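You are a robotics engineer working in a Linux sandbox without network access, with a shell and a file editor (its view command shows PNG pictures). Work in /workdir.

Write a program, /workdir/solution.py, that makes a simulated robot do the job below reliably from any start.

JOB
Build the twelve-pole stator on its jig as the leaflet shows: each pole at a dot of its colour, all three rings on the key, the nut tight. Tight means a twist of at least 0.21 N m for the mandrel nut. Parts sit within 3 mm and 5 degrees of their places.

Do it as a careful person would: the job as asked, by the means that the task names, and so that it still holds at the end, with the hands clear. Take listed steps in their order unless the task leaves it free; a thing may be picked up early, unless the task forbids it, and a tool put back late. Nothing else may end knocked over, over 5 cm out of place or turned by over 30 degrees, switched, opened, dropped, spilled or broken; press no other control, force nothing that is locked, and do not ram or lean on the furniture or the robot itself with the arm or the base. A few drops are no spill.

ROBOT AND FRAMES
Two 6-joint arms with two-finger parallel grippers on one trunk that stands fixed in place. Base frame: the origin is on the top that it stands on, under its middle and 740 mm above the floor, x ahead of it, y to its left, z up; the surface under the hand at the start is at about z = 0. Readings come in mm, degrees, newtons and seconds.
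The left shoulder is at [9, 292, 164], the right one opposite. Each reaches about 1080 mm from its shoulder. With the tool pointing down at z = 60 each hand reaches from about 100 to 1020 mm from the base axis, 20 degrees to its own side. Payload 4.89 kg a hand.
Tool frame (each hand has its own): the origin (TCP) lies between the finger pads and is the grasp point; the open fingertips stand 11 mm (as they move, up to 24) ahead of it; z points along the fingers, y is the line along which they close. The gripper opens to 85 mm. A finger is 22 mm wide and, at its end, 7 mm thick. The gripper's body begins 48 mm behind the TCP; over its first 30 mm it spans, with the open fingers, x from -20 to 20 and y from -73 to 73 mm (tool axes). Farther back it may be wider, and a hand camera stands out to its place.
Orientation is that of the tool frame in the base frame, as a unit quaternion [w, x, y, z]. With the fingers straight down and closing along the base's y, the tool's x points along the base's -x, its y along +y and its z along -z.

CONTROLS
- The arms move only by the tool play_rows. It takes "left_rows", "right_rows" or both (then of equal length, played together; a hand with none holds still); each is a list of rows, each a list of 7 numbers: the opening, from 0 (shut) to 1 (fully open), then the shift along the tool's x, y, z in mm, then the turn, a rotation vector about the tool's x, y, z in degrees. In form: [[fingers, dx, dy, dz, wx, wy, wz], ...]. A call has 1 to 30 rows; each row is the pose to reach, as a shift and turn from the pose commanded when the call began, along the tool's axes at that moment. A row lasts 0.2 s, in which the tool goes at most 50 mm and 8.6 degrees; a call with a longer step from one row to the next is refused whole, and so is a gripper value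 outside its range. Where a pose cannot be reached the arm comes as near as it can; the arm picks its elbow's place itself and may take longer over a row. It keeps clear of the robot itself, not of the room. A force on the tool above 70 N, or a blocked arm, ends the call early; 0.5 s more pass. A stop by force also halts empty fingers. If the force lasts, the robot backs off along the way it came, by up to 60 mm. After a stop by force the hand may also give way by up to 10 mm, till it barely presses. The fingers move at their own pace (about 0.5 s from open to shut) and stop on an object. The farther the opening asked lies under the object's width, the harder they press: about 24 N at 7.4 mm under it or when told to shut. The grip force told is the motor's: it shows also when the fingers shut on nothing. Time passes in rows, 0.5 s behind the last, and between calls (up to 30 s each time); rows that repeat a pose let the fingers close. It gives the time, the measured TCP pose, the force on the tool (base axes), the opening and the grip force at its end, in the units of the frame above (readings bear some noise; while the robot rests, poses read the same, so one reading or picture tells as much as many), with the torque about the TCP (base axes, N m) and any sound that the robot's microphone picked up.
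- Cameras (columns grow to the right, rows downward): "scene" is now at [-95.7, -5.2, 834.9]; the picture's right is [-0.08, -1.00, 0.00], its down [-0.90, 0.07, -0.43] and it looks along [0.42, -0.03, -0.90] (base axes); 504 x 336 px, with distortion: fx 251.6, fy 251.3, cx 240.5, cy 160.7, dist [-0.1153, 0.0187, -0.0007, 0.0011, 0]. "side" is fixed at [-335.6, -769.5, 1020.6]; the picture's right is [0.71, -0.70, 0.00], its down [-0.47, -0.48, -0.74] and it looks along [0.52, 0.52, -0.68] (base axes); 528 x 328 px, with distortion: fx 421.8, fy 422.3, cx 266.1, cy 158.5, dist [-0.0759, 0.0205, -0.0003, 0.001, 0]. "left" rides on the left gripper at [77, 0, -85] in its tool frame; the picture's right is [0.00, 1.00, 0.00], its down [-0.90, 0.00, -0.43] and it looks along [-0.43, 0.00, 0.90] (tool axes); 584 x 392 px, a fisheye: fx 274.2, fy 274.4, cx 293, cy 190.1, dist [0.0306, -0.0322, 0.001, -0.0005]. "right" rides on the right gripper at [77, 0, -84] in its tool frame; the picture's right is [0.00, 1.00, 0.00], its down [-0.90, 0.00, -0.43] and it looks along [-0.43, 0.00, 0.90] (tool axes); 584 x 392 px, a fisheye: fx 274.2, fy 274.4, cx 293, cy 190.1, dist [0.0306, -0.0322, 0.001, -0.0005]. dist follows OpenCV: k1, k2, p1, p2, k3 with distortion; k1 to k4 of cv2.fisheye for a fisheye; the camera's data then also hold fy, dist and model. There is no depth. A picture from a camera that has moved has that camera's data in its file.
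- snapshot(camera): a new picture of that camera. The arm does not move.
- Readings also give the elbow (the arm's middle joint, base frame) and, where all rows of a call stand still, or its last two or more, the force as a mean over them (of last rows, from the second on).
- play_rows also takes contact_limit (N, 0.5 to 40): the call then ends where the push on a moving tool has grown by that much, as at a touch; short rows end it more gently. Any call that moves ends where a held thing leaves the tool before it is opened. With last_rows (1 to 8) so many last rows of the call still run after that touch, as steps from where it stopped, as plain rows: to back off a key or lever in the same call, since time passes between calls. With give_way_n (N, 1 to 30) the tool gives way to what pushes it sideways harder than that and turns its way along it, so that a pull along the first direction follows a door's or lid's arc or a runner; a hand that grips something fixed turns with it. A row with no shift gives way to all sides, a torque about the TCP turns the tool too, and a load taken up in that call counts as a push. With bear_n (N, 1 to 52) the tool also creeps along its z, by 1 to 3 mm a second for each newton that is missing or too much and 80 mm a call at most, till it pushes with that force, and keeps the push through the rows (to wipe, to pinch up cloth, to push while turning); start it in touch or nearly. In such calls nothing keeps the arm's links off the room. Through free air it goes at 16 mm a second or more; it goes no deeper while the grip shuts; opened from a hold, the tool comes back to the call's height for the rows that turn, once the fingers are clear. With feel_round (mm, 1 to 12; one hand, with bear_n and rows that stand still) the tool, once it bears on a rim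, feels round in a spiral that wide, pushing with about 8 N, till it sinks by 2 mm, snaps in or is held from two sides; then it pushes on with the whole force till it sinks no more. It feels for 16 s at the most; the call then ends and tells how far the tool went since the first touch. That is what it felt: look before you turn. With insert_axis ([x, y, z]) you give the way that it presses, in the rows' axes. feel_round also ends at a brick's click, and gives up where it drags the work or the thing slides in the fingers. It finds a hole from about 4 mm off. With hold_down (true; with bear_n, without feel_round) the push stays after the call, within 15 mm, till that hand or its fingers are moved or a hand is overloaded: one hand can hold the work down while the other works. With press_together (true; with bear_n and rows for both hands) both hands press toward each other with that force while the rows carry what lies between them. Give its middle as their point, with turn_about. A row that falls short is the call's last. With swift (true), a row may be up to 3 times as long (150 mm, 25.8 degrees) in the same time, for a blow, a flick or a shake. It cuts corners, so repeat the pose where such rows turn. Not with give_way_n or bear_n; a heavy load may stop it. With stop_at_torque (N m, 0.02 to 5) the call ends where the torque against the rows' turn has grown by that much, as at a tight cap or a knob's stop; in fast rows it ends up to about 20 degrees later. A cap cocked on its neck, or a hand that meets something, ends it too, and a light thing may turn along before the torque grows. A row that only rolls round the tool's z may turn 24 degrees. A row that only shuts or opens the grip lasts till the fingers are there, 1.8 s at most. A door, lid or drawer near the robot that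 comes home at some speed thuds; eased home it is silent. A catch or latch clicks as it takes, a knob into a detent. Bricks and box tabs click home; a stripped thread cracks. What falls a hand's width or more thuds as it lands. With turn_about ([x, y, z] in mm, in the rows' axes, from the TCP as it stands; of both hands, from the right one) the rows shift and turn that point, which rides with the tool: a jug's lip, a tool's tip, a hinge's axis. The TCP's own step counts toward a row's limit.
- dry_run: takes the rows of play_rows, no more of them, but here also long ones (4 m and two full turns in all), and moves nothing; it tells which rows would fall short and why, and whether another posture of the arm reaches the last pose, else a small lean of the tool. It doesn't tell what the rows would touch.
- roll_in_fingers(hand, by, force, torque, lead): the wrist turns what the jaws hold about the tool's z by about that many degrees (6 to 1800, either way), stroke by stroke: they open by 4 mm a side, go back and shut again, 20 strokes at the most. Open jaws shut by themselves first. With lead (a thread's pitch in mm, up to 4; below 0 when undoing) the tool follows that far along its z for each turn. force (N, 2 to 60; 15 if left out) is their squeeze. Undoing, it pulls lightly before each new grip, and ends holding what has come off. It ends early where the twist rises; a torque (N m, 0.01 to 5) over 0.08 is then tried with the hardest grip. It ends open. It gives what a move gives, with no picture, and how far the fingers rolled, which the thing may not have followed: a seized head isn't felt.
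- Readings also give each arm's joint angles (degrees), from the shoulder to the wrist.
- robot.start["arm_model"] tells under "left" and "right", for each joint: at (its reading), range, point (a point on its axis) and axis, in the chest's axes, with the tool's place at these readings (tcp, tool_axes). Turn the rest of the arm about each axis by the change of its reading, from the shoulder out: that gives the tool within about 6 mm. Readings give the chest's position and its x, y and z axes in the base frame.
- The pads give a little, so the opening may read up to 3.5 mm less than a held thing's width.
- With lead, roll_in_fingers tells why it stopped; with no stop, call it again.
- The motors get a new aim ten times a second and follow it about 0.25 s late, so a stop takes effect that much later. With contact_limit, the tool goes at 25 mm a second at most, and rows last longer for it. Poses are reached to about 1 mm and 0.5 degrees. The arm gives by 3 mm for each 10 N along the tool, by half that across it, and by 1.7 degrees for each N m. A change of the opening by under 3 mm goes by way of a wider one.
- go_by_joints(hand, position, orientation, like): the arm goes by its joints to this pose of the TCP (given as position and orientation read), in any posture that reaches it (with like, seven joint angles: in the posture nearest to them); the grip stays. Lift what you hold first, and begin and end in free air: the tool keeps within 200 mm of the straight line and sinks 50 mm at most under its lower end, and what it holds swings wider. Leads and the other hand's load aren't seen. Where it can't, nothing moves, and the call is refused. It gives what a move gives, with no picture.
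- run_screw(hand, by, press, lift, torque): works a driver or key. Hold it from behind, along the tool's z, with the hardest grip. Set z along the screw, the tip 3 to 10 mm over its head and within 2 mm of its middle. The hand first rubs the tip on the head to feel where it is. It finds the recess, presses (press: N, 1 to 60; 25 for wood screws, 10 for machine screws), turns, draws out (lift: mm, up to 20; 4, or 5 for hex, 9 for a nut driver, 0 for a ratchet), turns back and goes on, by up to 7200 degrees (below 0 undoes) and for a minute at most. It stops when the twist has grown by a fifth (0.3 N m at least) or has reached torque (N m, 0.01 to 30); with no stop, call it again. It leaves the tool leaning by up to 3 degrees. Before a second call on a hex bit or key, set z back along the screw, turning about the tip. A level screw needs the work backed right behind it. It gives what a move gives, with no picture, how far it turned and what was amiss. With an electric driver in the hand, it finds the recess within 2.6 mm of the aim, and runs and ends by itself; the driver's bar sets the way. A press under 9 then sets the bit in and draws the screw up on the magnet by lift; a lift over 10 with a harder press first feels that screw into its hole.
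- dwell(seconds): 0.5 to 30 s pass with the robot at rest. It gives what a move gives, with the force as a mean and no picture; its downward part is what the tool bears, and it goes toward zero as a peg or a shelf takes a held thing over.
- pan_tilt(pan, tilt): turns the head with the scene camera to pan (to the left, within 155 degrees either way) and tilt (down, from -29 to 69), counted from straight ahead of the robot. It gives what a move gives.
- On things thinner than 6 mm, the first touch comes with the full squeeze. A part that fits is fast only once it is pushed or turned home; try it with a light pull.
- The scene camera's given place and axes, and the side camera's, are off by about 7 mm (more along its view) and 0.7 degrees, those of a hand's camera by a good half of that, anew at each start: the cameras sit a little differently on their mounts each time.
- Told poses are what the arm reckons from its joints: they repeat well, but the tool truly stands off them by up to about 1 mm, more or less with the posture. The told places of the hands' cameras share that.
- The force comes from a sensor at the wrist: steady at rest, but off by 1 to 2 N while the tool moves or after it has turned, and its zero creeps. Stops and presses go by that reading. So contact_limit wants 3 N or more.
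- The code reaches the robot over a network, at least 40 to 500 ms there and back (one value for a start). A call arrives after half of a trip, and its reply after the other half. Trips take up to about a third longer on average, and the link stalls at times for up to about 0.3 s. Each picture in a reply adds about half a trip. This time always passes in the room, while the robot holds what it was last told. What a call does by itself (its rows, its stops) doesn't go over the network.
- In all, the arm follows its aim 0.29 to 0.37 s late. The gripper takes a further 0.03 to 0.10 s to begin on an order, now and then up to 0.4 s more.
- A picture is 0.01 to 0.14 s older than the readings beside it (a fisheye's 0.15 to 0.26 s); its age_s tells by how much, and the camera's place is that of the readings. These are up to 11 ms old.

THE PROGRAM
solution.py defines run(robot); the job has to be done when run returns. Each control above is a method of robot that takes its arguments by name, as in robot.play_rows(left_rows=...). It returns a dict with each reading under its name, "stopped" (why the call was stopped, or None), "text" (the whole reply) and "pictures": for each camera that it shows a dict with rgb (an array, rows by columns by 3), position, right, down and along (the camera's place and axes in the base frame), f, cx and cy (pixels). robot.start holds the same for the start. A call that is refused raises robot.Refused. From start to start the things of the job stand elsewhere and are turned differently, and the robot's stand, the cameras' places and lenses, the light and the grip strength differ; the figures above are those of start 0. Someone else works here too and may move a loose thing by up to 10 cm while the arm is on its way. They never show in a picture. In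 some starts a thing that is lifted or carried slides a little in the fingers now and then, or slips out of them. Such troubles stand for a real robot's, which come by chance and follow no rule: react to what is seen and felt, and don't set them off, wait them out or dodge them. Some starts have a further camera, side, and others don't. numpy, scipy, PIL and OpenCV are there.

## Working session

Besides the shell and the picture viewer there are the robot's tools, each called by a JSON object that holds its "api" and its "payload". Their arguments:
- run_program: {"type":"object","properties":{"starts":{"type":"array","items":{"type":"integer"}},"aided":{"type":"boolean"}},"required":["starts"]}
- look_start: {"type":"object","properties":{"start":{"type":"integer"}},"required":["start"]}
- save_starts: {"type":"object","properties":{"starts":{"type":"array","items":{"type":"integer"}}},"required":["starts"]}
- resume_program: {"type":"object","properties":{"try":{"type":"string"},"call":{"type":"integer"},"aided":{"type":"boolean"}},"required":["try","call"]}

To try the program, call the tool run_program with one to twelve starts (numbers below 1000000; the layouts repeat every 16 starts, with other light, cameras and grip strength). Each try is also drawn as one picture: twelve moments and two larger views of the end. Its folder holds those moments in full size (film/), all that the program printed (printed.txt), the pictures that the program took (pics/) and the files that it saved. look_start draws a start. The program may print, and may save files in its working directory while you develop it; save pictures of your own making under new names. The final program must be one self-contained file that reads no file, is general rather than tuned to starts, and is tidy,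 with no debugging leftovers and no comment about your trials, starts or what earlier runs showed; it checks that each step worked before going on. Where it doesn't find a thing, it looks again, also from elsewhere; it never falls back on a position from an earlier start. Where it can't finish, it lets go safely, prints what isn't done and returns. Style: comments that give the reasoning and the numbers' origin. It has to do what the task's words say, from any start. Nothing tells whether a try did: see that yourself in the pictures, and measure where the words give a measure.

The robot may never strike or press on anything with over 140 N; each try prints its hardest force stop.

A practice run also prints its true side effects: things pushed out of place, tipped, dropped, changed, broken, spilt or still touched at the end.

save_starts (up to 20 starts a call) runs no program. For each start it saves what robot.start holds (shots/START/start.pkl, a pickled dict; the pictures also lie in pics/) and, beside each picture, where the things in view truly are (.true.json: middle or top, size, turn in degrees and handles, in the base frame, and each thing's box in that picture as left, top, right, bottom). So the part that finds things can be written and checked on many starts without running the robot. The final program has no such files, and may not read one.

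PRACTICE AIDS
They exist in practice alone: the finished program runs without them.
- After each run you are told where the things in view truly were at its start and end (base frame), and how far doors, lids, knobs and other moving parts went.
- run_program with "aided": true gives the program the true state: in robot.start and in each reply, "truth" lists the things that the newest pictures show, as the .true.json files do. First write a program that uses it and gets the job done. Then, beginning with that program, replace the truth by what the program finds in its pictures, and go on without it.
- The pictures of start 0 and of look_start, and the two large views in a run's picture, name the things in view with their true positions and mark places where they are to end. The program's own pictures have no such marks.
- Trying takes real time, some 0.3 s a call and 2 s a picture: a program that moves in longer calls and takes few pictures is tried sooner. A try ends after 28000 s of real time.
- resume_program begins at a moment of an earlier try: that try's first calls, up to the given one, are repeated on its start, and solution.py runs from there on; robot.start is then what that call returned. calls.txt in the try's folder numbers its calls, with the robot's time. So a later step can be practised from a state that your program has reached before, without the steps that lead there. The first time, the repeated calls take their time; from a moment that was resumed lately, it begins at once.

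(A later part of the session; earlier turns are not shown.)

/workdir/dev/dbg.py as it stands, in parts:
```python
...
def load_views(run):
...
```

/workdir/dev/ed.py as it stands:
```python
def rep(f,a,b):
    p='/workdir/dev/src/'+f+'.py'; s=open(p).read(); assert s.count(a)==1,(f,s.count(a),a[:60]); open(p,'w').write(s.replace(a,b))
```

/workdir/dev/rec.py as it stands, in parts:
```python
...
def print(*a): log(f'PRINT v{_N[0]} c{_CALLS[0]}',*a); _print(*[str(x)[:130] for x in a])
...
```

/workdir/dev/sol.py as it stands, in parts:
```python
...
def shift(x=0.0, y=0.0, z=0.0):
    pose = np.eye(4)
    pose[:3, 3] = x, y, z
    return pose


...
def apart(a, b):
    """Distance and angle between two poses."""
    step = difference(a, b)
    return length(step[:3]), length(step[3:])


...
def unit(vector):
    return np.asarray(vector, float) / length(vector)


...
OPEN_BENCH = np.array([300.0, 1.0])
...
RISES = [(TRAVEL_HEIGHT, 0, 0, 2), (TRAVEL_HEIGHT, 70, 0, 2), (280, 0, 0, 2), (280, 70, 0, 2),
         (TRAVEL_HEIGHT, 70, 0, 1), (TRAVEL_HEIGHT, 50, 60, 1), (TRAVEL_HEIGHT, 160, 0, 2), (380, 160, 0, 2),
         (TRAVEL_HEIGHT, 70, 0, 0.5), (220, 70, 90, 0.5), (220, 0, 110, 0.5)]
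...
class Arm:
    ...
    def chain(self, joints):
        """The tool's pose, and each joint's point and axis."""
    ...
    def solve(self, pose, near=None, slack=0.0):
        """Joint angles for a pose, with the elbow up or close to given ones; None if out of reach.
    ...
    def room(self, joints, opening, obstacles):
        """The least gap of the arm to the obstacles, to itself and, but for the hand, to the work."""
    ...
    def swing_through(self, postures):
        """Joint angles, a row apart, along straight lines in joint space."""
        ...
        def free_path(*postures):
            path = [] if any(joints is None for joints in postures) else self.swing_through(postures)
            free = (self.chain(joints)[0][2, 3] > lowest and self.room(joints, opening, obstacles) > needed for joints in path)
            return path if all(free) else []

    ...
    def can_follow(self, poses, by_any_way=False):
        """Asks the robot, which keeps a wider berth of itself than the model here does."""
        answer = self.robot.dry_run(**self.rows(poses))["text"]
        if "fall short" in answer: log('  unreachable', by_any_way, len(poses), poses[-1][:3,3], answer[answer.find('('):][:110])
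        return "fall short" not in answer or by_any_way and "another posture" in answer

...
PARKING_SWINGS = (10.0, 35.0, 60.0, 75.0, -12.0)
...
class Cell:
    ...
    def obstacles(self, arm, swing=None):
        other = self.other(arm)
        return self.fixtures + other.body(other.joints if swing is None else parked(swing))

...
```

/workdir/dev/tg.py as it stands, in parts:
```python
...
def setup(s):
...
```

{"api": "run_program", "payload": {"starts": [100,101,102,103,104,105,106,107,108,109,110,111]}}

```text
start 100: the program ran to its end; ended at 1851 s after 1162 calls; force stops 0; side effects: none; picture: runs/029_start100/film.png
truly, at the start (base frame, mm): slotted hub middle [402.0, -102.0, 10.0], turned -56.0 degrees; red pole middle [318.0, -213.0, 25.0], turned 172.0 degrees; yellow pole middle [298.0, 244.0, 25.0], turned 14.0 degrees; blue pole middle [66.0, 55.0, 21.0], turned 150.0 degrees; red pole middle [67.0, -78.0, 21.0], turned 179.0 degrees; yellow pole middle [194.0, -77.0, 21.0], turned 92.0 degrees; blue pole middle [229.0, -298.0, 25.0], turned -149.0 degrees; red pole middle [180.0, 65.0, 21.0], turned 91.0 degrees; yellow pole middle [246.0, 215.0, 25.0], turned 134.0 degrees; blue pole middle [292.0, -339.0, 25.0], turned -147.0 degrees; red pole middle [233.0, 276.0, 25.0], turned 177.0 degrees; yellow pole middle [233.0, -227.0, 25.0], turned -48.0 degrees; blue pole middle [306.0, -113.0, 22.0], turned 122.0 degrees; locking flange middle [417.0, 191.0, 9.0], turned -45.0 degrees; star ring middle [390.0, -196.0, 5.0], turned -89.0 degrees; terminal ring middle [420.0, -275.0, 9.0], turned 105.0 degrees
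truly, at the end (base frame, mm): slotted hub middle [275.0, -30.0, 28.0], turned 91.0 degrees; red pole middle [285.0, -68.0, 31.0], turned -76.0 degrees; yellow pole middle [303.0, -57.0, 31.0], turned -45.0 degrees; blue pole middle [285.0, 8.0, 31.0], turned 77.0 degrees; red pole middle [238.0, -40.0, 31.0], turned -165.0 degrees; yellow pole middle [248.0, -3.0, 31.0], turned 133.0 degrees; blue pole middle [265.0, -68.0, 31.0], turned -106.0 degrees; red pole middle [265.0, 8.0, 31.0], turned 105.0 degrees; yellow pole middle [303.0, -2.0, 31.0], turned 46.0 degrees; blue pole middle [313.0, -40.0, 31.0], turned -15.0 degrees; red pole middle [313.0, -20.0, 31.0], turned 15.0 degrees; yellow pole middle [248.0, -58.0, 31.0], turned -135.0 degrees; blue pole middle [238.0, -20.0, 31.0], turned 165.0 degrees; locking flange middle [275.0, -30.0, 47.0], turned 90.0 degrees; star ring middle [275.0, -30.0, 59.0], turned 90.0 degrees; terminal ring middle [275.0, -30.0, 73.0], turned 90.0 degrees
blue: it has slid in the fingers
flange: stopped in row 1 (left hand): the held thing left the tool
flange: stopped in row 7 (left hand): the held thing left the tool
The stator is built and its nut is tight.

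start 101: the program ran to its end; ended at 1786 s after 1053 calls; force stops 0; side effects: none; picture: runs/029_start101/film.png
truly, at the start (base frame, mm): slotted hub middle [449.0, 155.0, 10.0], turned -5.0 degrees; red pole middle [387.0, -217.0, 21.0], turned 61.0 degrees; yellow pole middle [242.0, 366.0, 21.0], turned -130.0 degrees; blue pole middle [154.0, 111.0, 21.0], turned 77.0 degrees; red pole middle [257.0, -243.0, 25.0], turned -130.0 degrees; yellow pole middle [307.0, 143.0, 25.0], turned 180.0 degrees; blue pole middle [367.0, -330.0, 21.0], turned -124.0 degrees; red pole middle [337.0, 63.0, 21.0], turned 20.0 degrees; yellow pole middle [321.0, 190.0, 25.0], turned 103.0 degrees; blue pole middle [276.0, -425.0, 21.0], turned 139.0 degrees; red pole middle [261.0, 247.0, 25.0], turned 13.0 degrees; yellow pole middle [247.0, -305.0, 25.0], turned 146.0 degrees; blue pole middle [307.0, -203.0, 25.0], turned 180.0 degrees; locking flange middle [410.0, 260.0, 9.0], turned -72.0 degrees; star ring middle [370.0, -75.0, 5.0], turned -10.0 degrees; terminal ring middle [456.0, -300.0, 9.0], turned 7.0 degrees
truly, at the end (base frame, mm): slotted hub middle [275.0, -30.0, 28.0], turned 90.0 degrees; red pole middle [265.0, 8.0, 31.0], turned 106.0 degrees; yellow pole middle [247.0, -58.0, 31.0], turned -136.0 degrees; blue pole middle [285.0, 7.0, 31.0], turned 75.0 degrees; red pole middle [237.0, -40.0, 31.0], turned -165.0 degrees; yellow pole middle [303.0, -3.0, 31.0], turned 45.0 degrees; blue pole middle [313.0, -40.0, 31.0], turned -14.0 degrees; red pole middle [313.0, -20.0, 31.0], turned 15.0 degrees; yellow pole middle [247.0, -2.0, 31.0], turned 135.0 degrees; blue pole middle [238.0, -20.0, 31.0], turned 165.0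 degrees; red pole middle [285.0, -68.0, 31.0], turned -75.0 degrees; yellow pole middle [303.0, -58.0, 31.0], turned -45.0 degrees; blue pole middle [265.0, -68.0, 31.0], turned -106.0 degrees; locking flange middle [275.0, -30.0, 47.0], turned 90.0 degrees; star ring middle [275.0, -30.0, 59.0], turned 90.0 degrees; terminal ring middle [275.0, -30.0, 73.0], turned 90.0 degrees
red: it is not where it was
The stator is built and its nut is tight.

start 102: the program ran to its end; ended at 1740 s after 1093 calls; force stops 0; side effects: none; picture: runs/029_start102/film.png
truly, at the start (base frame, mm): slotted hub middle [427.0, 29.0, 10.0], turned 147.0 degrees; red pole middle [307.0, -265.0, 25.0], turned 180.0 degrees; yellow pole middle [391.0, 329.0, 22.0], turned -157.0 degrees; blue pole middle [312.0, 229.0, 25.0], turned 89.0 degrees; red pole middle [172.0, -40.0, 21.0], turned -87.0 degrees; yellow pole middle [325.0, 84.0, 21.0], turned -131.0 degrees; blue pole middle [142.0, -219.0, 21.0], turned 128.0 degrees; red pole middle [148.0, 14.0, 21.0], turned -178.0 degrees; yellow pole middle [356.0, 214.0, 25.0], turned 164.0 degrees; blue pole middle [297.0, -312.0, 25.0], turned 42.0 degrees; red pole middle [45.0, 150.0, 21.0], turned -100.0 degrees; yellow pole middle [239.0, -265.0, 25.0], turned 180.0 degrees; blue pole middle [397.0, -71.0, 21.0], turned 4.0 degrees; locking flange middle [475.0, -75.0, 9.0], turned 96.0 degrees; star ring middle [449.0, -162.0, 5.0], turned -157.0 degrees; terminal ring middle [421.0, -283.0, 9.0], turned 118.0 degrees
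truly, at the end (base frame, mm): slotted hub middle [275.0, -30.0, 28.0], turned 90.0 degrees; red pole middle [265.0, 8.0, 31.0], turned 105.0 degrees; yellow pole middle [303.0, -58.0, 31.0], turned -47.0 degrees; blue pole middle [285.0, 8.0, 31.0], turned 75.0 degrees; red pole middle [285.0, -68.0, 31.0], turned -74.0 degrees; yellow pole middle [248.0, -58.0, 31.0], turned -135.0 degrees; blue pole middle [265.0, -68.0, 31.0], turned -105.0 degrees; red pole middle [238.0, -40.0, 31.0], turned -165.0 degrees; yellow pole middle [248.0, -2.0, 31.0], turned 134.0 degrees; blue pole middle [237.0, -20.0, 31.0], turned 165.0 degrees; red pole middle [313.0, -20.0, 31.0], turned 15.0 degrees; yellow pole middle [303.0, -2.0, 31.0], turned 45.0 degrees; blue pole middle [313.0, -40.0, 31.0], turned -15.0 degrees; locking flange middle [275.0, -30.0, 47.0], turned 91.0 degrees; star ring middle [275.0, -30.0, 59.0], turned 90.0 degrees; terminal ring middle [275.0, -30.0, 73.0], turned 91.0 degrees
The stator is built and its nut is tight.

start 103: the program ran to its end; ended at 1827 s after 1079 calls; force stops 0; side effects: none; picture: runs/029_start103/film.png
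truly, at the start (base frame, mm): slotted hub middle [481.0, 298.0, 10.0], turned 85.0 degrees; red pole middle [329.0, -288.0, 25.0], turned -72.0 degrees; yellow pole middle [371.0, 363.0, 21.0], turned 121.0 degrees; blue pole middle [55.0, 175.0, 21.0], turned -149.0 degrees; red pole middle [268.0, -201.0, 25.0], turned 164.0 degrees; yellow pole middle [324.0, 120.0, 25.0], turned -115.0 degrees; blue pole middle [235.0, -321.0, 25.0], turned 164.0 degrees; red pole middle [135.0, 83.0, 21.0], turned 99.0 degrees; yellow pole middle [311.0, 216.0, 25.0], turned 46.0 degrees; blue pole middle [315.0, -355.0, 25.0], turned 135.0 degrees; red pole middle [245.0, 375.0, 21.0], turned 37.0 degrees; yellow pole middle [255.0, -243.0, 25.0], turned -123.0 degrees; blue pole middle [361.0, -204.0, 25.0], turned -158.0 degrees; locking flange middle [406.0, -16.0, 9.0], turned -78.0 degrees; star ring middle [462.0, -131.0, 5.0], turned 41.0 degrees; terminal ring middle [458.0, -249.0, 9.0], turned -68.0 degrees
truly, at the end (base frame, mm): slotted hub middle [275.0, -30.0, 28.0], turned 90.0 degrees; red pole middle [285.0, -68.0, 31.0], turned -75.0 degrees; yellow pole middle [248.0, -58.0, 31.0], turned -134.0 degrees; blue pole middle [265.0, -67.0, 31.0], turned -105.0 degrees; red pole middle [238.0, -40.0, 31.0], turned -165.0 degrees; yellow pole middle [302.0, -58.0, 31.0], turned -46.0 degrees; blue pole middle [237.0, -19.0, 31.0], turned 163.0 degrees; red pole middle [265.0, 8.0, 31.0], turned 106.0 degrees; yellow pole middle [248.0, -3.0, 31.0], turned 136.0 degrees; blue pole middle [285.0, 7.0, 31.0], turned 75.0 degrees; red pole middle [313.0, -20.0, 31.0], turned 14.0 degrees; yellow pole middle [303.0, -3.0, 31.0], turned 45.0 degrees; blue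 pole middle [313.0, -40.0, 31.0], turned -15.0 degrees; locking flange middle [275.0, -30.0, 47.0], turned 89.0 degrees; star ring middle [275.0, -30.0, 59.0], turned 90.0 degrees; terminal ring middle [275.0, -30.0, 73.0], turned 91.0 degrees
The stator is built and its nut is tight.

start 104: the program ran to its end; ended at 1995 s after 1279 calls; force stops 0; side effects: none; picture: runs/029_start104/film.png
truly, at the start (base frame, mm): slotted hub middle [122.0, 53.0, 10.0], turned 8.0 degrees; red pole middle [307.0, -215.0, 25.0], turned -180.0 degrees; yellow pole middle [330.0, 340.0, 25.0], turned 177.0 degrees; blue pole middle [233.0, 289.0, 25.0], turned -71.0 degrees; red pole middle [239.0, -153.0, 25.0], turned -180.0 degrees; yellow pole middle [398.0, 6.0, 21.0], turned 78.0 degrees; blue pole middle [67.0, -259.0, 21.0], turned -81.0 degrees; red pole middle [170.0, 140.0, 21.0], turned 30.0 degrees; yellow pole middle [342.0, 281.0, 25.0], turned -117.0 degrees; blue pole middle [272.0, -291.0, 25.0], turned -156.0 degrees; red pole middle [83.0, 168.0, 21.0], turned 162.0 degrees; yellow pole middle [119.0, -216.0, 21.0], turned 55.0 degrees; blue pole middle [282.0, -174.0, 25.0], turned 179.0 degrees; locking flange middle [506.0, 249.0, 9.0], turned 87.0 degrees; star ring middle [420.0, -133.0, 5.0], turned -76.0 degrees; terminal ring middle [452.0, -235.0, 9.0], turned 58.0 degrees
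truly, at the end (base frame, mm): slotted hub middle [275.0, 20.0, 28.0], turned 90.0 degrees; red pole middle [265.0, 58.0, 31.0], turned 104.0 degrees; yellow pole middle [248.0, -7.0, 31.0], turned -135.0 degrees; blue pole middle [265.0, -18.0, 31.0], turned -106.0 degrees; red pole middle [286.0, -18.0, 31.0], turned -75.0 degrees; yellow pole middle [247.0, 47.0, 31.0], turned 137.0 degrees; blue pole middle [313.0, 10.0, 31.0], turned -15.0 degrees; red pole middle [313.0, 30.0, 31.0], turned 13.0 degrees; yellow pole middle [303.0, 48.0, 31.0], turned 45.0 degrees; blue pole middle [285.0, 57.0, 31.0], turned 74.0 degrees; red pole middle [238.0, 10.0, 31.0], turned -164.0 degrees; yellow pole middle [303.0, -8.0, 31.0], turned -44.0 degrees; blue pole middle [238.0, 30.0, 31.0], turned 165.0 degrees; star ring middle [275.0, 20.0, 59.0], turned 90.0 degrees; terminal ring middle [275.0, 20.0, 73.0], turned 90.0 degrees; mandrel nut middle [275.0, 20.0, 84.0], turned -50.0 degrees
red: it has slid in the fingers
yellow: stopped in row 10 (left hand): the held thing left the tool
blue: it has slid in the fingers
blue: it has slid in the fingers
The stator is built and its nut is tight.

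start 105: the program ran to its end; ended at 2641 s after 1479 calls; force stops 0; side effects: none; picture: runs/029_start105/film.png
truly, at the start (base frame, mm): slotted hub middle [393.0, 3.0, 10.0], turned 144.0 degrees; red pole middle [289.0, -253.0, 25.0], turned -65.0 degrees; yellow pole middle [371.0, 338.0, 21.0], turned 65.0 degrees; blue pole middle [310.0, 178.0, 25.0], turned 67.0 degrees; red pole middle [180.0, -167.0, 22.0], turned -56.0 degrees; yellow pole middle [417.0, 127.0, 25.0], turned -165.0 degrees; blue pole middle [68.0, -285.0, 21.0], turned 131.0 degrees; red pole middle [351.0, 110.0, 25.0], turned -165.0 degrees; yellow pole middle [401.0, 187.0, 25.0], turned -165.0 degrees; blue pole middle [271.0, -324.0, 25.0], turned -130.0 degrees; red pole middle [124.0, 318.0, 21.0], turned -96.0 degrees; yellow pole middle [122.0, -255.0, 21.0], turned 11.0 degrees; blue pole middle [307.0, -203.0, 25.0], turned 180.0 degrees; locking flange middle [160.0, 220.0, 9.0], turned 7.0 degrees; star ring middle [450.0, -108.0, 5.0], turned -147.0 degrees; terminal ring middle [477.0, -249.0, 9.0], turned 108.0 degrees
truly, at the end (base frame, mm): slotted hub middle [275.0, -30.0, 28.0], turned 90.0 degrees; red pole middle [313.0, -20.0, 31.0], turned 15.0 degrees; yellow pole middle [303.0, -58.0, 31.0], turned -45.0 degrees; blue pole middle [285.0, 8.0, 31.0], turned 76.0 degrees; red pole middle [285.0, -68.0, 31.0], turned -77.0 degrees; yellow pole middle [247.0, -57.0, 31.0], turned -136.0 degrees; blue pole middle [313.0, -40.0, 31.0], turned -14.0 degrees; red pole middle [237.0, -40.0, 31.0], turned -164.0 degrees; yellow pole middle [248.0, -3.0, 31.0], turned 135.0 degrees; blue pole middle [265.0, -68.0, 31.0], turned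 -105.0 degrees; red pole middle [265.0, 8.0, 31.0], turned 104.0 degrees; yellow pole middle [303.0, -2.0, 31.0], turned 45.0 degrees; blue pole middle [238.0, -20.0, 31.0], turned 165.0 degrees; locking flange middle [275.0, -30.0, 47.0], turned 89.0 degrees; star ring middle [275.0, -30.0, 59.0], turned 90.0 degrees; terminal ring middle [275.0, -30.0, 73.0], turned 90.0 degrees
yellow: it is not where it was
yellow: it has slid in the fingers
blue: it has slid in the fingers
flange: stopped in row 1 (right hand): the held thing left the tool
terminal ring: stopped in row 8 (right hand): the held thing left the tool
terminal ring: it doesn't go down over the key
terminal ring: it has slid in the fingers
terminal ring: stopped in row 9 (left hand): the held thing left the tool
The stator is built and its nut is tight.

start 106: the program ran to its end; ended at 1979 s after 1267 calls; force stops 0; side effects: none; picture: runs/029_start106/film.png
truly, at the start (base frame, mm): slotted hub middle [133.0, 37.0, 10.0], turned -128.0 degrees; red pole middle [257.0, -232.0, 25.0], turned 154.0 degrees; yellow pole middle [364.0, 340.0, 25.0], turned -163.0 degrees; blue pole middle [318.0, 261.0, 25.0], turned -163.0 degrees; red pole middle [199.0, -145.0, 25.0], turned 167.0 degrees; yellow pole middle [337.0, 86.0, 21.0], turned 53.0 degrees; blue pole middle [356.0, -417.0, 21.0], turned 85.0 degrees; red pole middle [357.0, 157.0, 21.0], turned 2.0 degrees; yellow pole middle [383.0, 281.0, 25.0], turned -163.0 degrees; blue pole middle [417.0, -370.0, 21.0], turned -170.0 degrees; red pole middle [173.0, 219.0, 21.0], turned 131.0 degrees; yellow pole middle [185.0, -206.0, 25.0], turned 167.0 degrees; blue pole middle [249.0, -175.0, 25.0], turned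 139.0 degrees; locking flange middle [420.0, 29.0, 9.0], turned 7.0 degrees; star ring middle [459.0, -133.0, 5.0], turned -55.0 degrees; terminal ring middle [559.0, -205.0, 9.0], turned 24.0 degrees
truly, at the end (base frame, mm): slotted hub middle [275.0, 20.0, 28.0], turned 90.0 degrees; red pole middle [237.0, 10.0, 31.0], turned -165.0 degrees; yellow pole middle [248.0, -7.0, 31.0], turned -135.0 degrees; blue pole middle [265.0, -18.0, 31.0], turned -105.0 degrees; red pole middle [285.0, -18.0, 31.0], turned -75.0 degrees; yellow pole middle [303.0, 48.0, 31.0], turned 45.0 degrees; blue pole middle [285.0, 58.0, 31.0], turned 75.0 degrees; red pole middle [313.0, 30.0, 31.0], turned 14.0 degrees; yellow pole middle [248.0, 48.0, 31.0], turned 134.0 degrees; blue pole middle [237.0, 30.0, 31.0], turned 165.0 degrees; red pole middle [265.0, 58.0, 31.0], turned 105.0 degrees; yellow pole middle [302.0, -8.0, 31.0], turned -46.0 degrees; blue pole middle [312.0, 10.0, 31.0], turned -16.0 degrees; locking flange middle [275.0, 20.0, 47.0], turned 90.0 degrees; star ring middle [275.0, 20.0, 59.0], turned 90.0 degrees; terminal ring middle [275.0, 20.0, 73.0], turned 90.0 degrees
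blue: it has slid in the fingers
blue: stopped in row 1 (left hand): the held thing left the tool
blue: it has slipped from the fingers
blue: it has slid in the fingers
blue: it has slid in the fingers
The stator is built and its nut is tight.

start 107: the program ran to its end; ended at 1933 s after 1131 calls; force stops 0; side effects: none; picture: runs/029_start107/film.png
truly, at the start (base frame, mm): slotted hub middle [424.0, 235.0, 10.0], turned 105.0 degrees; red pole middle [196.0, -220.0, 25.0], turned 173.0 degrees; yellow pole middle [299.0, 286.0, 25.0], turned -180.0 degrees; blue pole middle [57.0, 85.0, 21.0], turned 62.0 degrees; red pole middle [175.0, -157.0, 25.0], turned -86.0 degrees; yellow pole middle [299.0, 147.0, 25.0], turned 5.0 degrees; blue pole middle [262.0, -360.0, 21.0], turned -53.0 degrees; red pole middle [130.0, -65.0, 21.0], turned -62.0 degrees; yellow pole middle [316.0, 214.0, 25.0], turned 24.0 degrees; blue pole middle [428.0, -357.0, 21.0], turned 1.0 degrees; red pole middle [210.0, 300.0, 25.0], turned -83.0 degrees; yellow pole middle [148.0, -214.0, 25.0], turned 50.0 degrees; blue pole middle [338.0, -256.0, 21.0], turned -159.0 degrees; locking flange middle [404.0, 83.0, 9.0], turned 93.0 degrees; star ring middle [456.0, -74.0, 5.0], turned 174.0 degrees; terminal ring middle [447.0, -282.0, 9.0], turned -178.0 degrees
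truly, at the end (base frame, mm): slotted hub middle [275.0, -30.0, 28.0], turned 90.0 degrees; red pole middle [237.0, -40.0, 31.0], turned -165.0 degrees; yellow pole middle [247.0, -57.0, 31.0], turned -135.0 degrees; blue pole middle [264.0, -68.0, 31.0], turned -105.0 degrees; red pole middle [265.0, 8.0, 31.0], turned 105.0 degrees; yellow pole middle [303.0, -3.0, 31.0], turned 46.0 degrees; blue pole middle [312.0, -40.0, 31.0], turned -15.0 degrees; red pole middle [285.0, -68.0, 31.0], turned -76.0 degrees; yellow pole middle [302.0, -58.0, 31.0], turned -45.0 degrees; blue pole middle [285.0, 8.0, 31.0], turned 75.0 degrees; red pole middle [313.0, -20.0, 31.0], turned 16.0 degrees; yellow pole middle [247.0, -3.0, 31.0], turned 135.0 degrees; blue pole middle [238.0, -20.0, 31.0], turned 165.0 degrees; locking flange middle [275.0, -30.0, 47.0], turned 90.0 degrees; star ring middle [275.0, -30.0, 59.0], turned 90.0 degrees; terminal ring middle [275.0, -30.0, 73.0], turned 90.0 degrees
red: it is not where it was
The stator is built and its nut is tight.

start 108: the program ran to its end; ended at 1940 s after 1164 calls; force stops 0; side effects: none; picture: runs/029_start108/film.png
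truly, at the start (base frame, mm): slotted hub middle [399.0, 46.0, 10.0], turned 90.0 degrees; red pole middle [301.0, -283.0, 25.0], turned 86.0 degrees; yellow pole middle [291.0, 272.0, 25.0], turned -148.0 degrees; blue pole middle [135.0, 204.0, 21.0], turned 6.0 degrees; red pole middle [153.0, -69.0, 21.0], turned -85.0 degrees; yellow pole middle [322.0, 50.0, 21.0], turned 19.0 degrees; blue pole middle [239.0, -327.0, 25.0], turned 180.0 degrees; red pole middle [120.0, 45.0, 21.0], turned -168.0 degrees; yellow pole middle [258.0, 177.0, 25.0], turned 154.0 degrees; blue pole middle [307.0, -327.0, 25.0], turned 180.0 degrees; red pole middle [157.0, 252.0, 21.0], turned 165.0 degrees; yellow pole middle [221.0, -231.0, 25.0], turned 47.0 degrees; blue pole middle [372.0, -179.0, 21.0], turned 111.0 degrees; locking flange middle [428.0, 186.0, 9.0], turned 177.0 degrees; star ring middle [389.0, -78.0, 5.0], turned -130.0 degrees; terminal ring middle [453.0, -225.0, 9.0], turned -130.0 degrees
truly, at the end (base frame, mm): slotted hub middle [275.0, -30.0, 28.0], turned 90.0 degrees; red pole middle [265.0, 8.0, 31.0], turned 104.0 degrees; yellow pole middle [247.0, -57.0, 31.0], turned -136.0 degrees; blue pole middle [312.0, -40.0, 31.0], turned -14.0 degrees; red pole middle [285.0, -68.0, 31.0], turned -77.0 degrees; yellow pole middle [302.0, -3.0, 31.0], turned 44.0 degrees; blue pole middle [265.0, -68.0, 31.0], turned -105.0 degrees; red pole middle [237.0, -40.0, 31.0], turned -165.0 degrees; yellow pole middle [247.0, -2.0, 31.0], turned 134.0 degrees; blue pole middle [237.0, -20.0, 31.0], turned 166.0 degrees; red pole middle [313.0, -20.0, 31.0], turned 15.0 degrees; yellow pole middle [302.0, -57.0, 31.0], turned -45.0 degrees; blue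 pole middle [285.0, 8.0, 31.0], turned 75.0 degrees; locking flange middle [275.0, -30.0, 47.0], turned 90.0 degrees; star ring middle [275.0, -30.0, 59.0], turned 90.0 degrees; terminal ring middle [275.0, -30.0, 73.0], turned 90.0 degrees
yellow: it is not where it was
The stator is built and its nut is tight.

start 109: the program ran to its end; ended at 1926 s after 1105 calls; force stops 0; side effects: none; picture: runs/029_start109/film.png
truly, at the start (base frame, mm): slotted hub middle [372.0, 79.0, 10.0], turned -75.0 degrees; red pole middle [280.0, -224.0, 25.0], turned -155.0 degrees; yellow pole middle [349.0, 328.0, 21.0], turned 78.0 degrees; blue pole middle [210.0, 254.0, 25.0], turned -108.0 degrees; red pole middle [104.0, -160.0, 21.0], turned 139.0 degrees; yellow pole middle [286.0, 179.0, 25.0], turned -4.0 degrees; blue pole middle [2.0, -230.0, 21.0], turned 110.0 degrees; red pole middle [190.0, 140.0, 25.0], turned 92.0 degrees; yellow pole middle [258.0, 247.0, 25.0], turned 178.0 degrees; blue pole middle [255.0, -317.0, 25.0], turned 108.0 degrees; red pole middle [105.0, 192.0, 21.0], turned 147.0 degrees; yellow pole middle [180.0, -211.0, 25.0], turned 143.0 degrees; blue pole middle [283.0, -130.0, 21.0], turned -17.0 degrees; locking flange middle [97.0, -2.0, 9.0], turned -178.0 degrees; star ring middle [380.0, -111.0, 5.0], turned -104.0 degrees; terminal ring middle [364.0, -216.0, 9.0], turned 88.0 degrees
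truly, at the end (base frame, mm): slotted hub middle [225.0, -30.0, 28.0], turned 90.0 degrees; red pole middle [235.0, -68.0, 31.0], turned -75.0 degrees; yellow pole middle [253.0, -58.0, 31.0], turned -45.0 degrees; blue pole middle [215.0, -68.0, 31.0], turned -105.0 degrees; red pole middle [215.0, 8.0, 31.0], turned 104.0 degrees; yellow pole middle [252.0, -2.0, 31.0], turned 46.0 degrees; blue pole middle [235.0, 8.0, 31.0], turned 75.0 degrees; red pole middle [262.0, -20.0, 31.0], turned 15.0 degrees; yellow pole middle [197.0, -3.0, 31.0], turned 135.0 degrees; blue pole middle [187.0, -20.0, 31.0], turned 164.0 degrees; red pole middle [187.0, -41.0, 31.0], turned -165.0 degrees; yellow pole middle [197.0, -58.0, 31.0], turned -135.0 degrees; blue pole middle [263.0, -40.0, 31.0], turned -13.0 degrees; locking flange middle [225.0, -30.0, 47.0], turned 89.0 degrees; star ring middle [225.0, -30.0, 59.0], turned 90.0 degrees; terminal ring middle [225.0, -30.0, 73.0], turned 90.0 degrees
red: it is not where it was
The stator is built and its nut is tight.

start 110: the program ran to its end; ended at 2309 s after 1858 calls; force stops 0; side effects: none; picture: runs/029_start110/film.png
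truly, at the start (base frame, mm): slotted hub middle [417.0, -82.0, 10.0], turned -78.0 degrees; red pole middle [264.0, -272.0, 25.0], turned -13.0 degrees; yellow pole middle [345.0, 323.0, 21.0], turned -66.0 degrees; blue pole middle [59.0, 117.0, 21.0], turned -30.0 degrees; red pole middle [159.0, -214.0, 25.0], turned 80.0 degrees; yellow pole middle [405.0, 49.0, 21.0], turned -95.0 degrees; blue pole middle [298.0, -415.0, 21.0], turned 174.0 degrees; red pole middle [128.0, 149.0, 21.0], turned -108.0 degrees; yellow pole middle [307.0, 205.0, 25.0], turned -180.0 degrees; blue pole middle [256.0, -318.0, 25.0], turned -172.0 degrees; red pole middle [256.0, 273.0, 25.0], turned -17.0 degrees; yellow pole middle [171.0, -282.0, 25.0], turned -15.0 degrees; blue pole middle [346.0, -89.0, 21.0], turned 147.0 degrees; locking flange middle [170.0, -62.0, 9.0], turned 112.0 degrees; star ring middle [476.0, -186.0, 5.0], turned -157.0 degrees; terminal ring middle [432.0, -297.0, 9.0], turned 88.0 degrees
truly, at the end (base frame, mm): slotted hub middle [275.0, -30.0, 28.0], turned 90.0 degrees; red pole middle [313.0, -20.0, 31.0], turned 16.0 degrees; yellow pole middle [303.0, -57.0, 31.0], turned -45.0 degrees; blue pole middle [13.0, 310.0, 9.0], turned -8.0 degrees; red pole middle [265.0, 8.0, 31.0], turned 106.0 degrees; yellow pole middle [248.0, -57.0, 31.0], turned -135.0 degrees; blue pole middle [238.0, -20.0, 31.0], turned 165.0 degrees; red pole middle [285.0, -68.0, 31.0], turned -75.0 degrees; yellow pole middle [303.0, -3.0, 31.0], turned 44.0 degrees; blue pole middle [265.0, -68.0, 31.0], turned -104.0 degrees; red pole middle [238.0, -40.0, 31.0], turned -165.0 degrees; yellow pole middle [248.0, -2.0, 31.0], turned 135.0 degrees; blue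 pole middle [285.0, 8.0, 31.0], turned 75.0 degrees; locking flange middle [170.0, -62.0, 9.0], turned 112.0 degrees; star ring middle [476.0, -186.0, 5.0], turned -157.0 degrees; terminal ring middle [432.0, -297.0, 9.0], turned 88.0 degrees
red: it has slid in the fingers
blue: stopped in row 8 (right hand): the held thing left the tool
blue: it is not where it was
blue: stopped in row 1 (left hand): the held thing left the tool
blue: stopped in row 16 (left hand): the held thing left the tool
blue: the right arm fell short
Stopped: there is no place to set a part down.
Not built in: 1 x blue pole, 1 x flange, 1 x star ring, 1 x terminal ring, 1 x nut

start 111: the program ran to its end; ended at 2262 s after 1302 calls; force stops 0; side effects: none; picture: runs/029_start111/film.png
truly, at the start (base frame, mm): slotted hub middle [392.0, 147.0, 10.0], turned -95.0 degrees; red pole middle [291.0, -220.0, 25.0], turned -172.0 degrees; yellow pole middle [433.0, 292.0, 21.0], turned 142.0 degrees; blue pole middle [160.0, 173.0, 21.0], turned 91.0 degrees; red pole middle [106.0, 17.0, 21.0], turned 134.0 degrees; yellow pole middle [307.0, 193.0, 25.0], turned 180.0 degrees; blue pole middle [216.0, -279.0, 25.0], turned 162.0 degrees; red pole middle [253.0, 180.0, 25.0], turned 126.0 degrees; yellow pole middle [307.0, 255.0, 25.0], turned 180.0 degrees; blue pole middle [285.0, -274.0, 25.0], turned -161.0 degrees; red pole middle [379.0, 316.0, 21.0], turned -1.0 degrees; yellow pole middle [40.0, -157.0, 21.0], turned 72.0 degrees; blue pole middle [287.0, -144.0, 25.0], turned -138.0 degrees; locking flange middle [448.0, 22.0, 9.0], turned 136.0 degrees; star ring middle [410.0, -136.0, 5.0], turned 58.0 degrees; terminal ring middle [414.0,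 -244.0, 9.0], turned -64.0 degrees
truly, at the end (base frame, mm): slotted hub middle [275.0, 20.0, 28.0], turned 90.0 degrees; red pole middle [237.0, 10.0, 31.0], turned -165.0 degrees; yellow pole middle [248.0, 48.0, 31.0], turned 134.0 degrees; blue pole middle [285.0, 57.0, 31.0], turned 76.0 degrees; red pole middle [285.0, -18.0, 31.0], turned -75.0 degrees; yellow pole middle [247.0, -8.0, 31.0], turned -135.0 degrees; blue pole middle [312.0, 10.0, 31.0], turned -15.0 degrees; red pole middle [265.0, 58.0, 31.0], turned 105.0 degrees; yellow pole middle [302.0, -8.0, 31.0], turned -45.0 degrees; blue pole middle [237.0, 30.0, 31.0], turned 165.0 degrees; red pole middle [313.0, 30.0, 31.0], turned 15.0 degrees; yellow pole middle [303.0, 48.0, 31.0], turned 46.0 degrees; blue pole middle [265.0, -18.0, 31.0], turned -105.0 degrees; locking flange middle [275.0, 20.0, 47.0], turned 90.0 degrees; star ring middle [275.0, 20.0, 59.0], turned 90.0 degrees; terminal ring middle [275.0, 20.0, 73.0], turned 90.0 degrees
red: it has moved
yellow: stopped in row 17 (right hand): the held thing left the tool
blue: it has slid in the fingers
flange: it has slid in the fingers
flange: it has slid in the fingers
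The stator is built and its nut is tight.
```

```bash
cd /workdir; grep -n "PRINT" runs/029_start110/log.txt; awk '/row 16/{f=1} f' runs/029_start110/log.txt | cut -c1-230 | head -30; awk '/row 16/{f=1} f' runs/029_start110/log.txt | wc -l; tail -5 runs/029_start110/log.txt | cut -c1-230; grep -B12 "row 16 (left" runs/029_start110/log.txt | cut -c1-200
```

```text
20:PRINT v31 c174 red: it has slid in the fingers
135:PRINT v91 c723 blue: stopped in row 8 (right hand): the held thing left the tool
137:PRINT v95 c740 blue: it is not where it was
163:PRINT v107 c830 blue: stopped in row 1 (left hand): the held thing left the tool
193:PRINT v119 c919 blue: stopped in row 16 (left hand): the held thing left the tool
199:PRINT v124 c954 blue: the right arm fell short
583:PRINT v124 c1403 Stopped: there is no place to set a part down.
971:PRINT v124 c1858 Not built in: 1 x blue pole, 1 x flange, 1 x star ring, 1 x terminal ring, 1 x nut
PRINT v119 c919 blue: stopped in row 16 (left hand): the held thing left the tool
stock 6 blue 14,310 t91 m0.8; star 479,-187 t1 m1.3; flan 170,-63 t1 m1.2; nut 432,-385 t5 m1.0; term 432,-298 t0 m1.1; nut -71,-362 t3 m0.3
INSPECT v123 c942 cpu289 right blue [ 15.38 309.27   8.85] -7 90 
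  unreachable True 1 [  8.44 310.45  31.98] (row 1: the arm would meet the other arm; short by 47.0 mm and 17.0 degrees; no clear posture reaches the last
  unreachable True 1 [  8.18 308.4   31.98] (row 1: the arm would meet the other arm; short by 45.0 mm and 16.0 degrees; no clear posture reaches the last
  unreachable True 1 [  7.26 301.23  31.98] (row 1: the arm would meet the other arm; short by 39.0 mm and 14.0 degrees; no clear posture reaches the last
PRINT v124 c954 blue: the right arm fell short
  unreachable True 1 [173.64 210.91  38.97] (row 1: the arm would meet the robot's body; short by 169.0 mm and 68.0 degrees; another posture of the arm re
  unreachable False 8 [ 55.6  253.78 279.99] (row 1: the arm would meet the other arm; short by 37.0 mm and 0.0 degrees; another posture of the arm reaches
  unreachable False 11 [118.16 189.08 380.  ] (row 1: the arm would meet the other arm; short by 26.0 mm and 0.0 degrees; another posture of the arm reaches
  unreachable True 1 [176.36 218.95  38.97] (row 1: the arm would meet the robot's body; short by 165.0 mm and 91.0 degrees; another posture of the arm re
  unreachable False 8 [ 55.6  253.78 279.99] (row 1: the arm would meet the other arm; short by 37.0 mm and 0.0 degrees; another posture of the arm reaches
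  unreachable False 11 [118.16 189.08 380.  ] (row 1: the arm would meet the other arm; short by 26.0 mm and 0.0 degrees; another posture of the arm reaches
  unreachable False 8 [ 55.6  253.78 279.99] (row 1: the arm would meet the other arm; short by 37.0 mm and 0.0 degrees; another posture of the arm reaches
  unreachable False 11 [118.16 189.08 380.  ] (row 1: the arm would meet the other arm; short by 26.0 mm and 0.0 degrees; another posture of the arm reaches
  unreachable False 8 [ 55.6  253.78 279.99] (row 1: the arm would meet the other arm; short by 37.0 mm and 0.0 degrees; another posture of the arm reaches
  unreachable False 11 [118.16 189.08 380.  ] (row 1: the arm would meet the other arm; short by 26.0 mm and 0.0 degrees; another posture of the arm reaches
  unreachable True 1 [153.64 210.91  38.97] (row 1: the arm would meet the robot's body; short by 154.0 mm and 68.0 degrees; another posture of the arm re
  unreachable False 8 [ 55.6  253.78 279.99] (row 1: the arm would meet the other arm; short by 37.0 mm and 0.0 degrees; another posture of the arm reaches
  unreachable False 11 [118.16 189.08 380.  ] (row 1: the arm would meet the other arm; short by 26.0 mm and 0.0 degrees; another posture of the arm reaches
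  unreachable True 1 [156.36 218.95  38.97] (row 1: the arm would meet the robot's body; short by 151.0 mm and 92.0 degrees; another posture of the arm re
  unreachable False 8 [ 55.6  253.78 279.99] (row 1: the arm would meet the other arm; short by 37.0 mm and 0.0 degrees; another posture of the arm reaches
  unreachable False 11 [118.16 189.08 380.  ] (row 1: the arm would meet the other arm; short by 26.0 mm and 0.0 degrees; another posture of the arm reaches
  unreachable False 8 [ 55.6  253.78 279.99] (row 1: the arm would meet the other arm; short by 37.0 mm and 0.0 degrees; another posture of the arm reaches
  unreachable False 11 [118.16 189.08 380.  ] (row 1: the arm would meet the other arm; short by 26.0 mm and 0.0 degrees; another posture of the arm reaches
  unreachable False 8 [ 55.6  253.78 279.99] (row 1: the arm would meet the other arm; short by 37.0 mm and 0.0 degrees; another posture of the arm reaches
  unreachable False 11 [118.16 189.08 380.  ] (row 1: the arm would meet the other arm; short by 26.0 mm and 0.0 degrees; another posture of the arm reaches
  unreachable True 1 [173.64 230.91  38.97] (row 1: the arm would meet the robot's body; short by 159.0 mm and 67.0 degrees; another posture of the arm re
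  unreachable False 8 [ 55.6  253.78 279.99] (row 1: the arm would meet the other arm; short by 37.0 mm and 0.0 degrees; another posture of the arm reaches
  unreachable False 11 [118.16 189.08 380.  ] (row 1: the arm would meet the other arm; short by 26.0 mm and 0.0 degrees; another posture of the arm reaches
780
  unreachable False 11 [117.99 189.83 380.  ] (row 1: the arm would meet the other arm; short by 25.0 mm and 0.0 degrees; another posture of the arm reaches
  unreachable False 8 [ 55.53 254.63 279.99] (row 1: the arm would meet the other arm; short by 35.0 mm and 0.0 degrees; another posture of the arm reaches
  unreachable False 11 [117.99 189.83 380.  ] (row 1: the arm would meet the other arm; short by 25.0 mm and 0.0 degrees; another posture of the arm reaches
PRINT v124 c1858 Not built in: 1 x blue pole, 1 x flange, 1 x star ring, 1 x terminal ring, 1 x nut
END cpu 548
  sight 1.0
  sight 1.0
  sight 0.52
  sight 0.73
  sight 0.68
  twists 115 [0.5, 0.5, 1.0, 0.0, 0.5, 0.0, -0.5, 0.5, 0.0, 0.0, 1.0] 
INSPECT v118 c899 cpu269 left blue [46.49 71.56 13.22] 162 91 
  unreachable True 1 [47.74 74.47 26.64] (row 1: the arm would meet the robot's body; short by 38.0 mm and 56.0 degrees; another posture of the arm rea
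  lift [ 1.   0.1 -1.7]
  grasp c912 [-14.21   0.    17.29] slant 90 4 21.6 36.0 False
  unreachable True 1 [157.99 207.08  29.  ] (row 1: joint 6 at its end (1 is at the shoulder); short by 36.0 mm and 34.0 degrees; another posture of the a
   HEARD 919 heard: thud
PRINT v119 c919 blue: stopped in row 16 (left hand): the held thing left the tool
```

View /workdir/runs/029_start110/film.png

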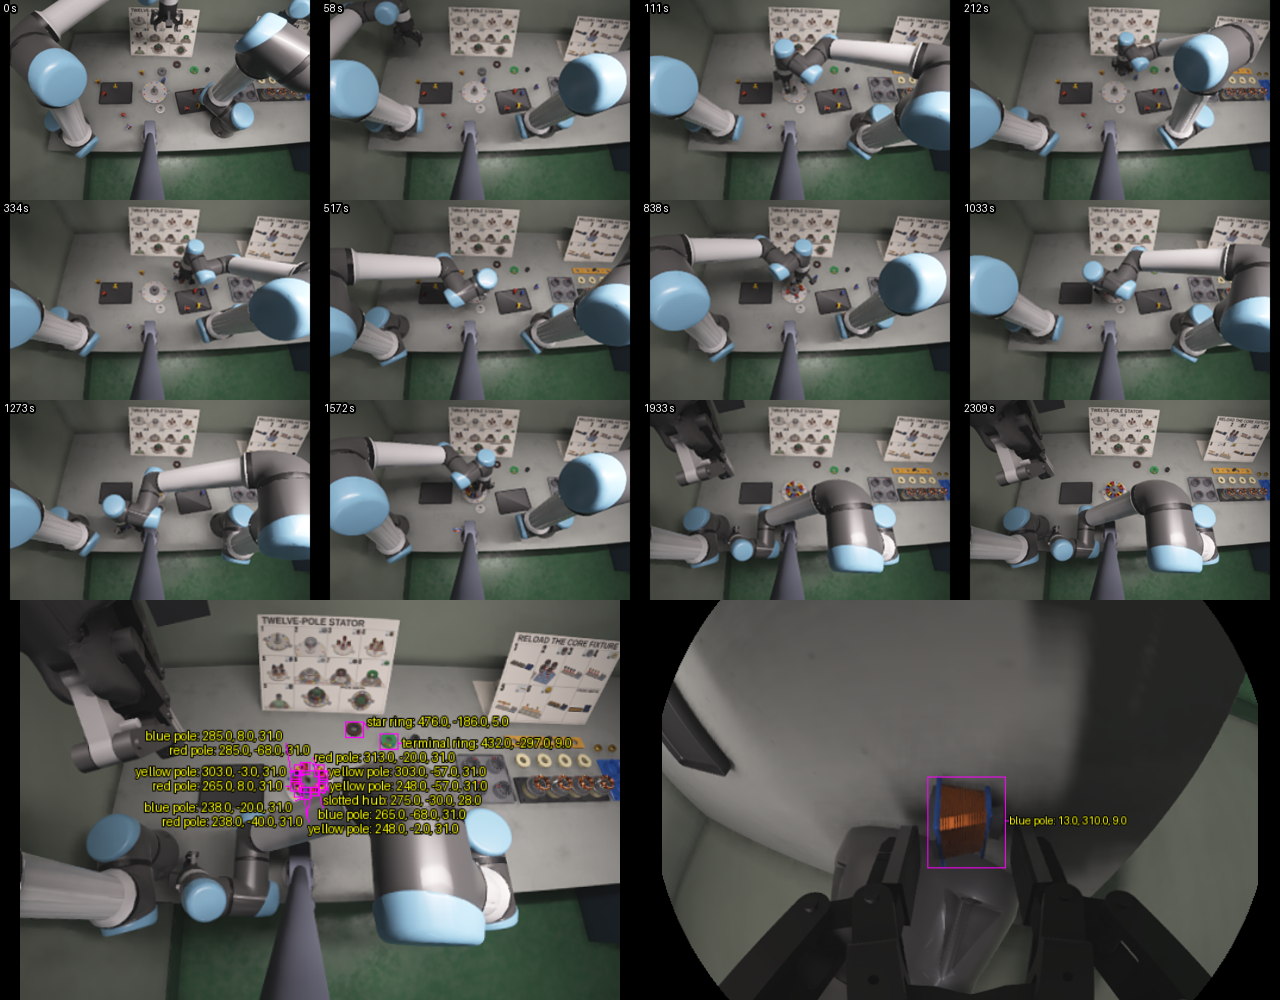

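```bash
cd /workdir/dev; cp -r src src_029; cat > /tmp/e9.py <<'EOF'
import sys,re; sys.path.insert(0,'/workdir/dev')
from ed import rep
rep('f_arm','''        @functools.lru_cache(None)
        def rise(end, number):
            (height, inward, outward, lateness), pose = RISES[number], self.chain(ends[end])[0]
            aside = inward * unit(OPEN_BENCH - pose[:2, 3]) + outward * unit(pose[:2, 3] - self.base[:2])
            up = max(0.0, height - pose[2, 3])
            path = free_path(ends[end], *(self.solve(shift(*aside * share ** lateness, up * share) @ pose, ends[end], 20)
                                          for share in (0.15, 0.35, 0.6, 1.0)))
            return path if end or len(path) < 2 or self.can_follow([self.chain(joints)[0] for joints in path[1:]]) else []
''','''        def way_up(joints, height, inward, outward, lateness):
            pose = self.chain(joints)[0]
            aside = inward * unit(OPEN_BENCH - pose[:2, 3]) + outward * unit(pose[:2, 3] - self.base[:2])
            up = max(0.0, height - pose[2, 3])
            return free_path(joints, *(self.solve(shift(*aside * share ** lateness, up * share) @ pose, joints, 20)
                                       for share in (0.15, 0.35, 0.6, 1.0)))

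        @functools.lru_cache(None)
        def rise(end, number):
            path = []
            if number < len(RISES):
                path = way_up(ends[end], *RISES[number])
            elif not end and apart(self.pose, self.chain(self.came_by[0])[0])[0] < 60:
                path = self.swing_through([self.joints, *self.came_by])  # out of a tight place, the way it came in
            return path if end or len(path) < 2 or self.can_follow([self.chain(joints)[0] for joints in path[1:]]) else []
''')
rep('f_arm','''sorted(itertools.product(range(len(RISES)), range(len(RISES)), range(2)), key=sum):''','''sorted(itertools.product(range(len(RISES) + 1), range(len(RISES)), range(2)), key=sum):''')
rep('f_arm','''                if crossing:
''','''                if crossing:
                    self.plans_by = rise(1, last)
''')
EOF
grep -n "route(" src/*.py; cat > /tmp/t.py <<'EOF'
import sys; sys.path.insert(0,'/workdir/dev')
from tg import *
V={v.n:v for v in load_views('029_start110')}; j=setup(14); c=j.cell; L,Rr=c.arms
v=V[123]; print(v.tag,v.tool, L.base)
tool=v.tool@shift(z=42)
for sw in PARKING_SWINGS:
    ob=c.obstacles(Rr,sw); Rr.asked_opening=0
    print(sw,np.abs(np.array([o[0] for o in ob[-9:]])-np.array([o[0] for o in v.screens[-9:]])).max().round(),[round(Rr.room(Rr.solve(p),30,ob)) for p in (v.tool,tool,shift(z=7)@tool,shift(z=30)@tool,shift(z=80)@tool,shift(z=130)@tool)])
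EOF
OMP_NUM_THREADS=1 python3 /tmp/t.py; sed -n 943,960p ../runs/029_start110/calls.txt; grep -c play_rows <(sed -n '955,$p' ../runs/029_start110/calls.txt)
```

```text
src/f_arm.py:205:    def route(self, goal, opening, obstacles):
src/g_cell.py:52:        path = arm.route(joints, max(arm.opening, arm.asked_opening), self.obstacles(arm))
grasp [[  0.01  -0.96   0.27  -4.5 ]
 [ -0.88   0.12   0.46 284.9 ]
 [ -0.48  -0.24  -0.85  67.8 ]
 [  0.     0.     0.     1.  ]] [ 60.18 419.99 164.  ]
10.0 531.0 [-54, -38, -41, -49, -59, -63]
35.0 344.0 [-55, -54, -58, -66, -67, -67]
60.0 130.0 [4, 3, 2, -5, -25, -33]
75.0 6.0 [22, 5, 5, 8, 12, -6]
-12.0 661.0 [-9, -4, -9, -21, -40, -28]
943 1714.1 s dry_run
944 1714.8 s dry_run
945 1715.3 s dry_run
946 1716.7 s dry_run
947 1717.2 s dry_run
948 1721.2 s play_rows
949 1722.4 s go_by_joints
950 1722.8 s snapshot
951 1725.2 s play_rows
952 1728.4 s play_rows
953 1730.2 s play_rows
954 1731.6 s play_rows
955 1733.2 s play_rows
956 1733.8 s dry_run
957 1734.5 s dry_run
958 1735.2 s dry_run
959 1735.8 s dry_run
960 1736.5 s dry_run
4
```

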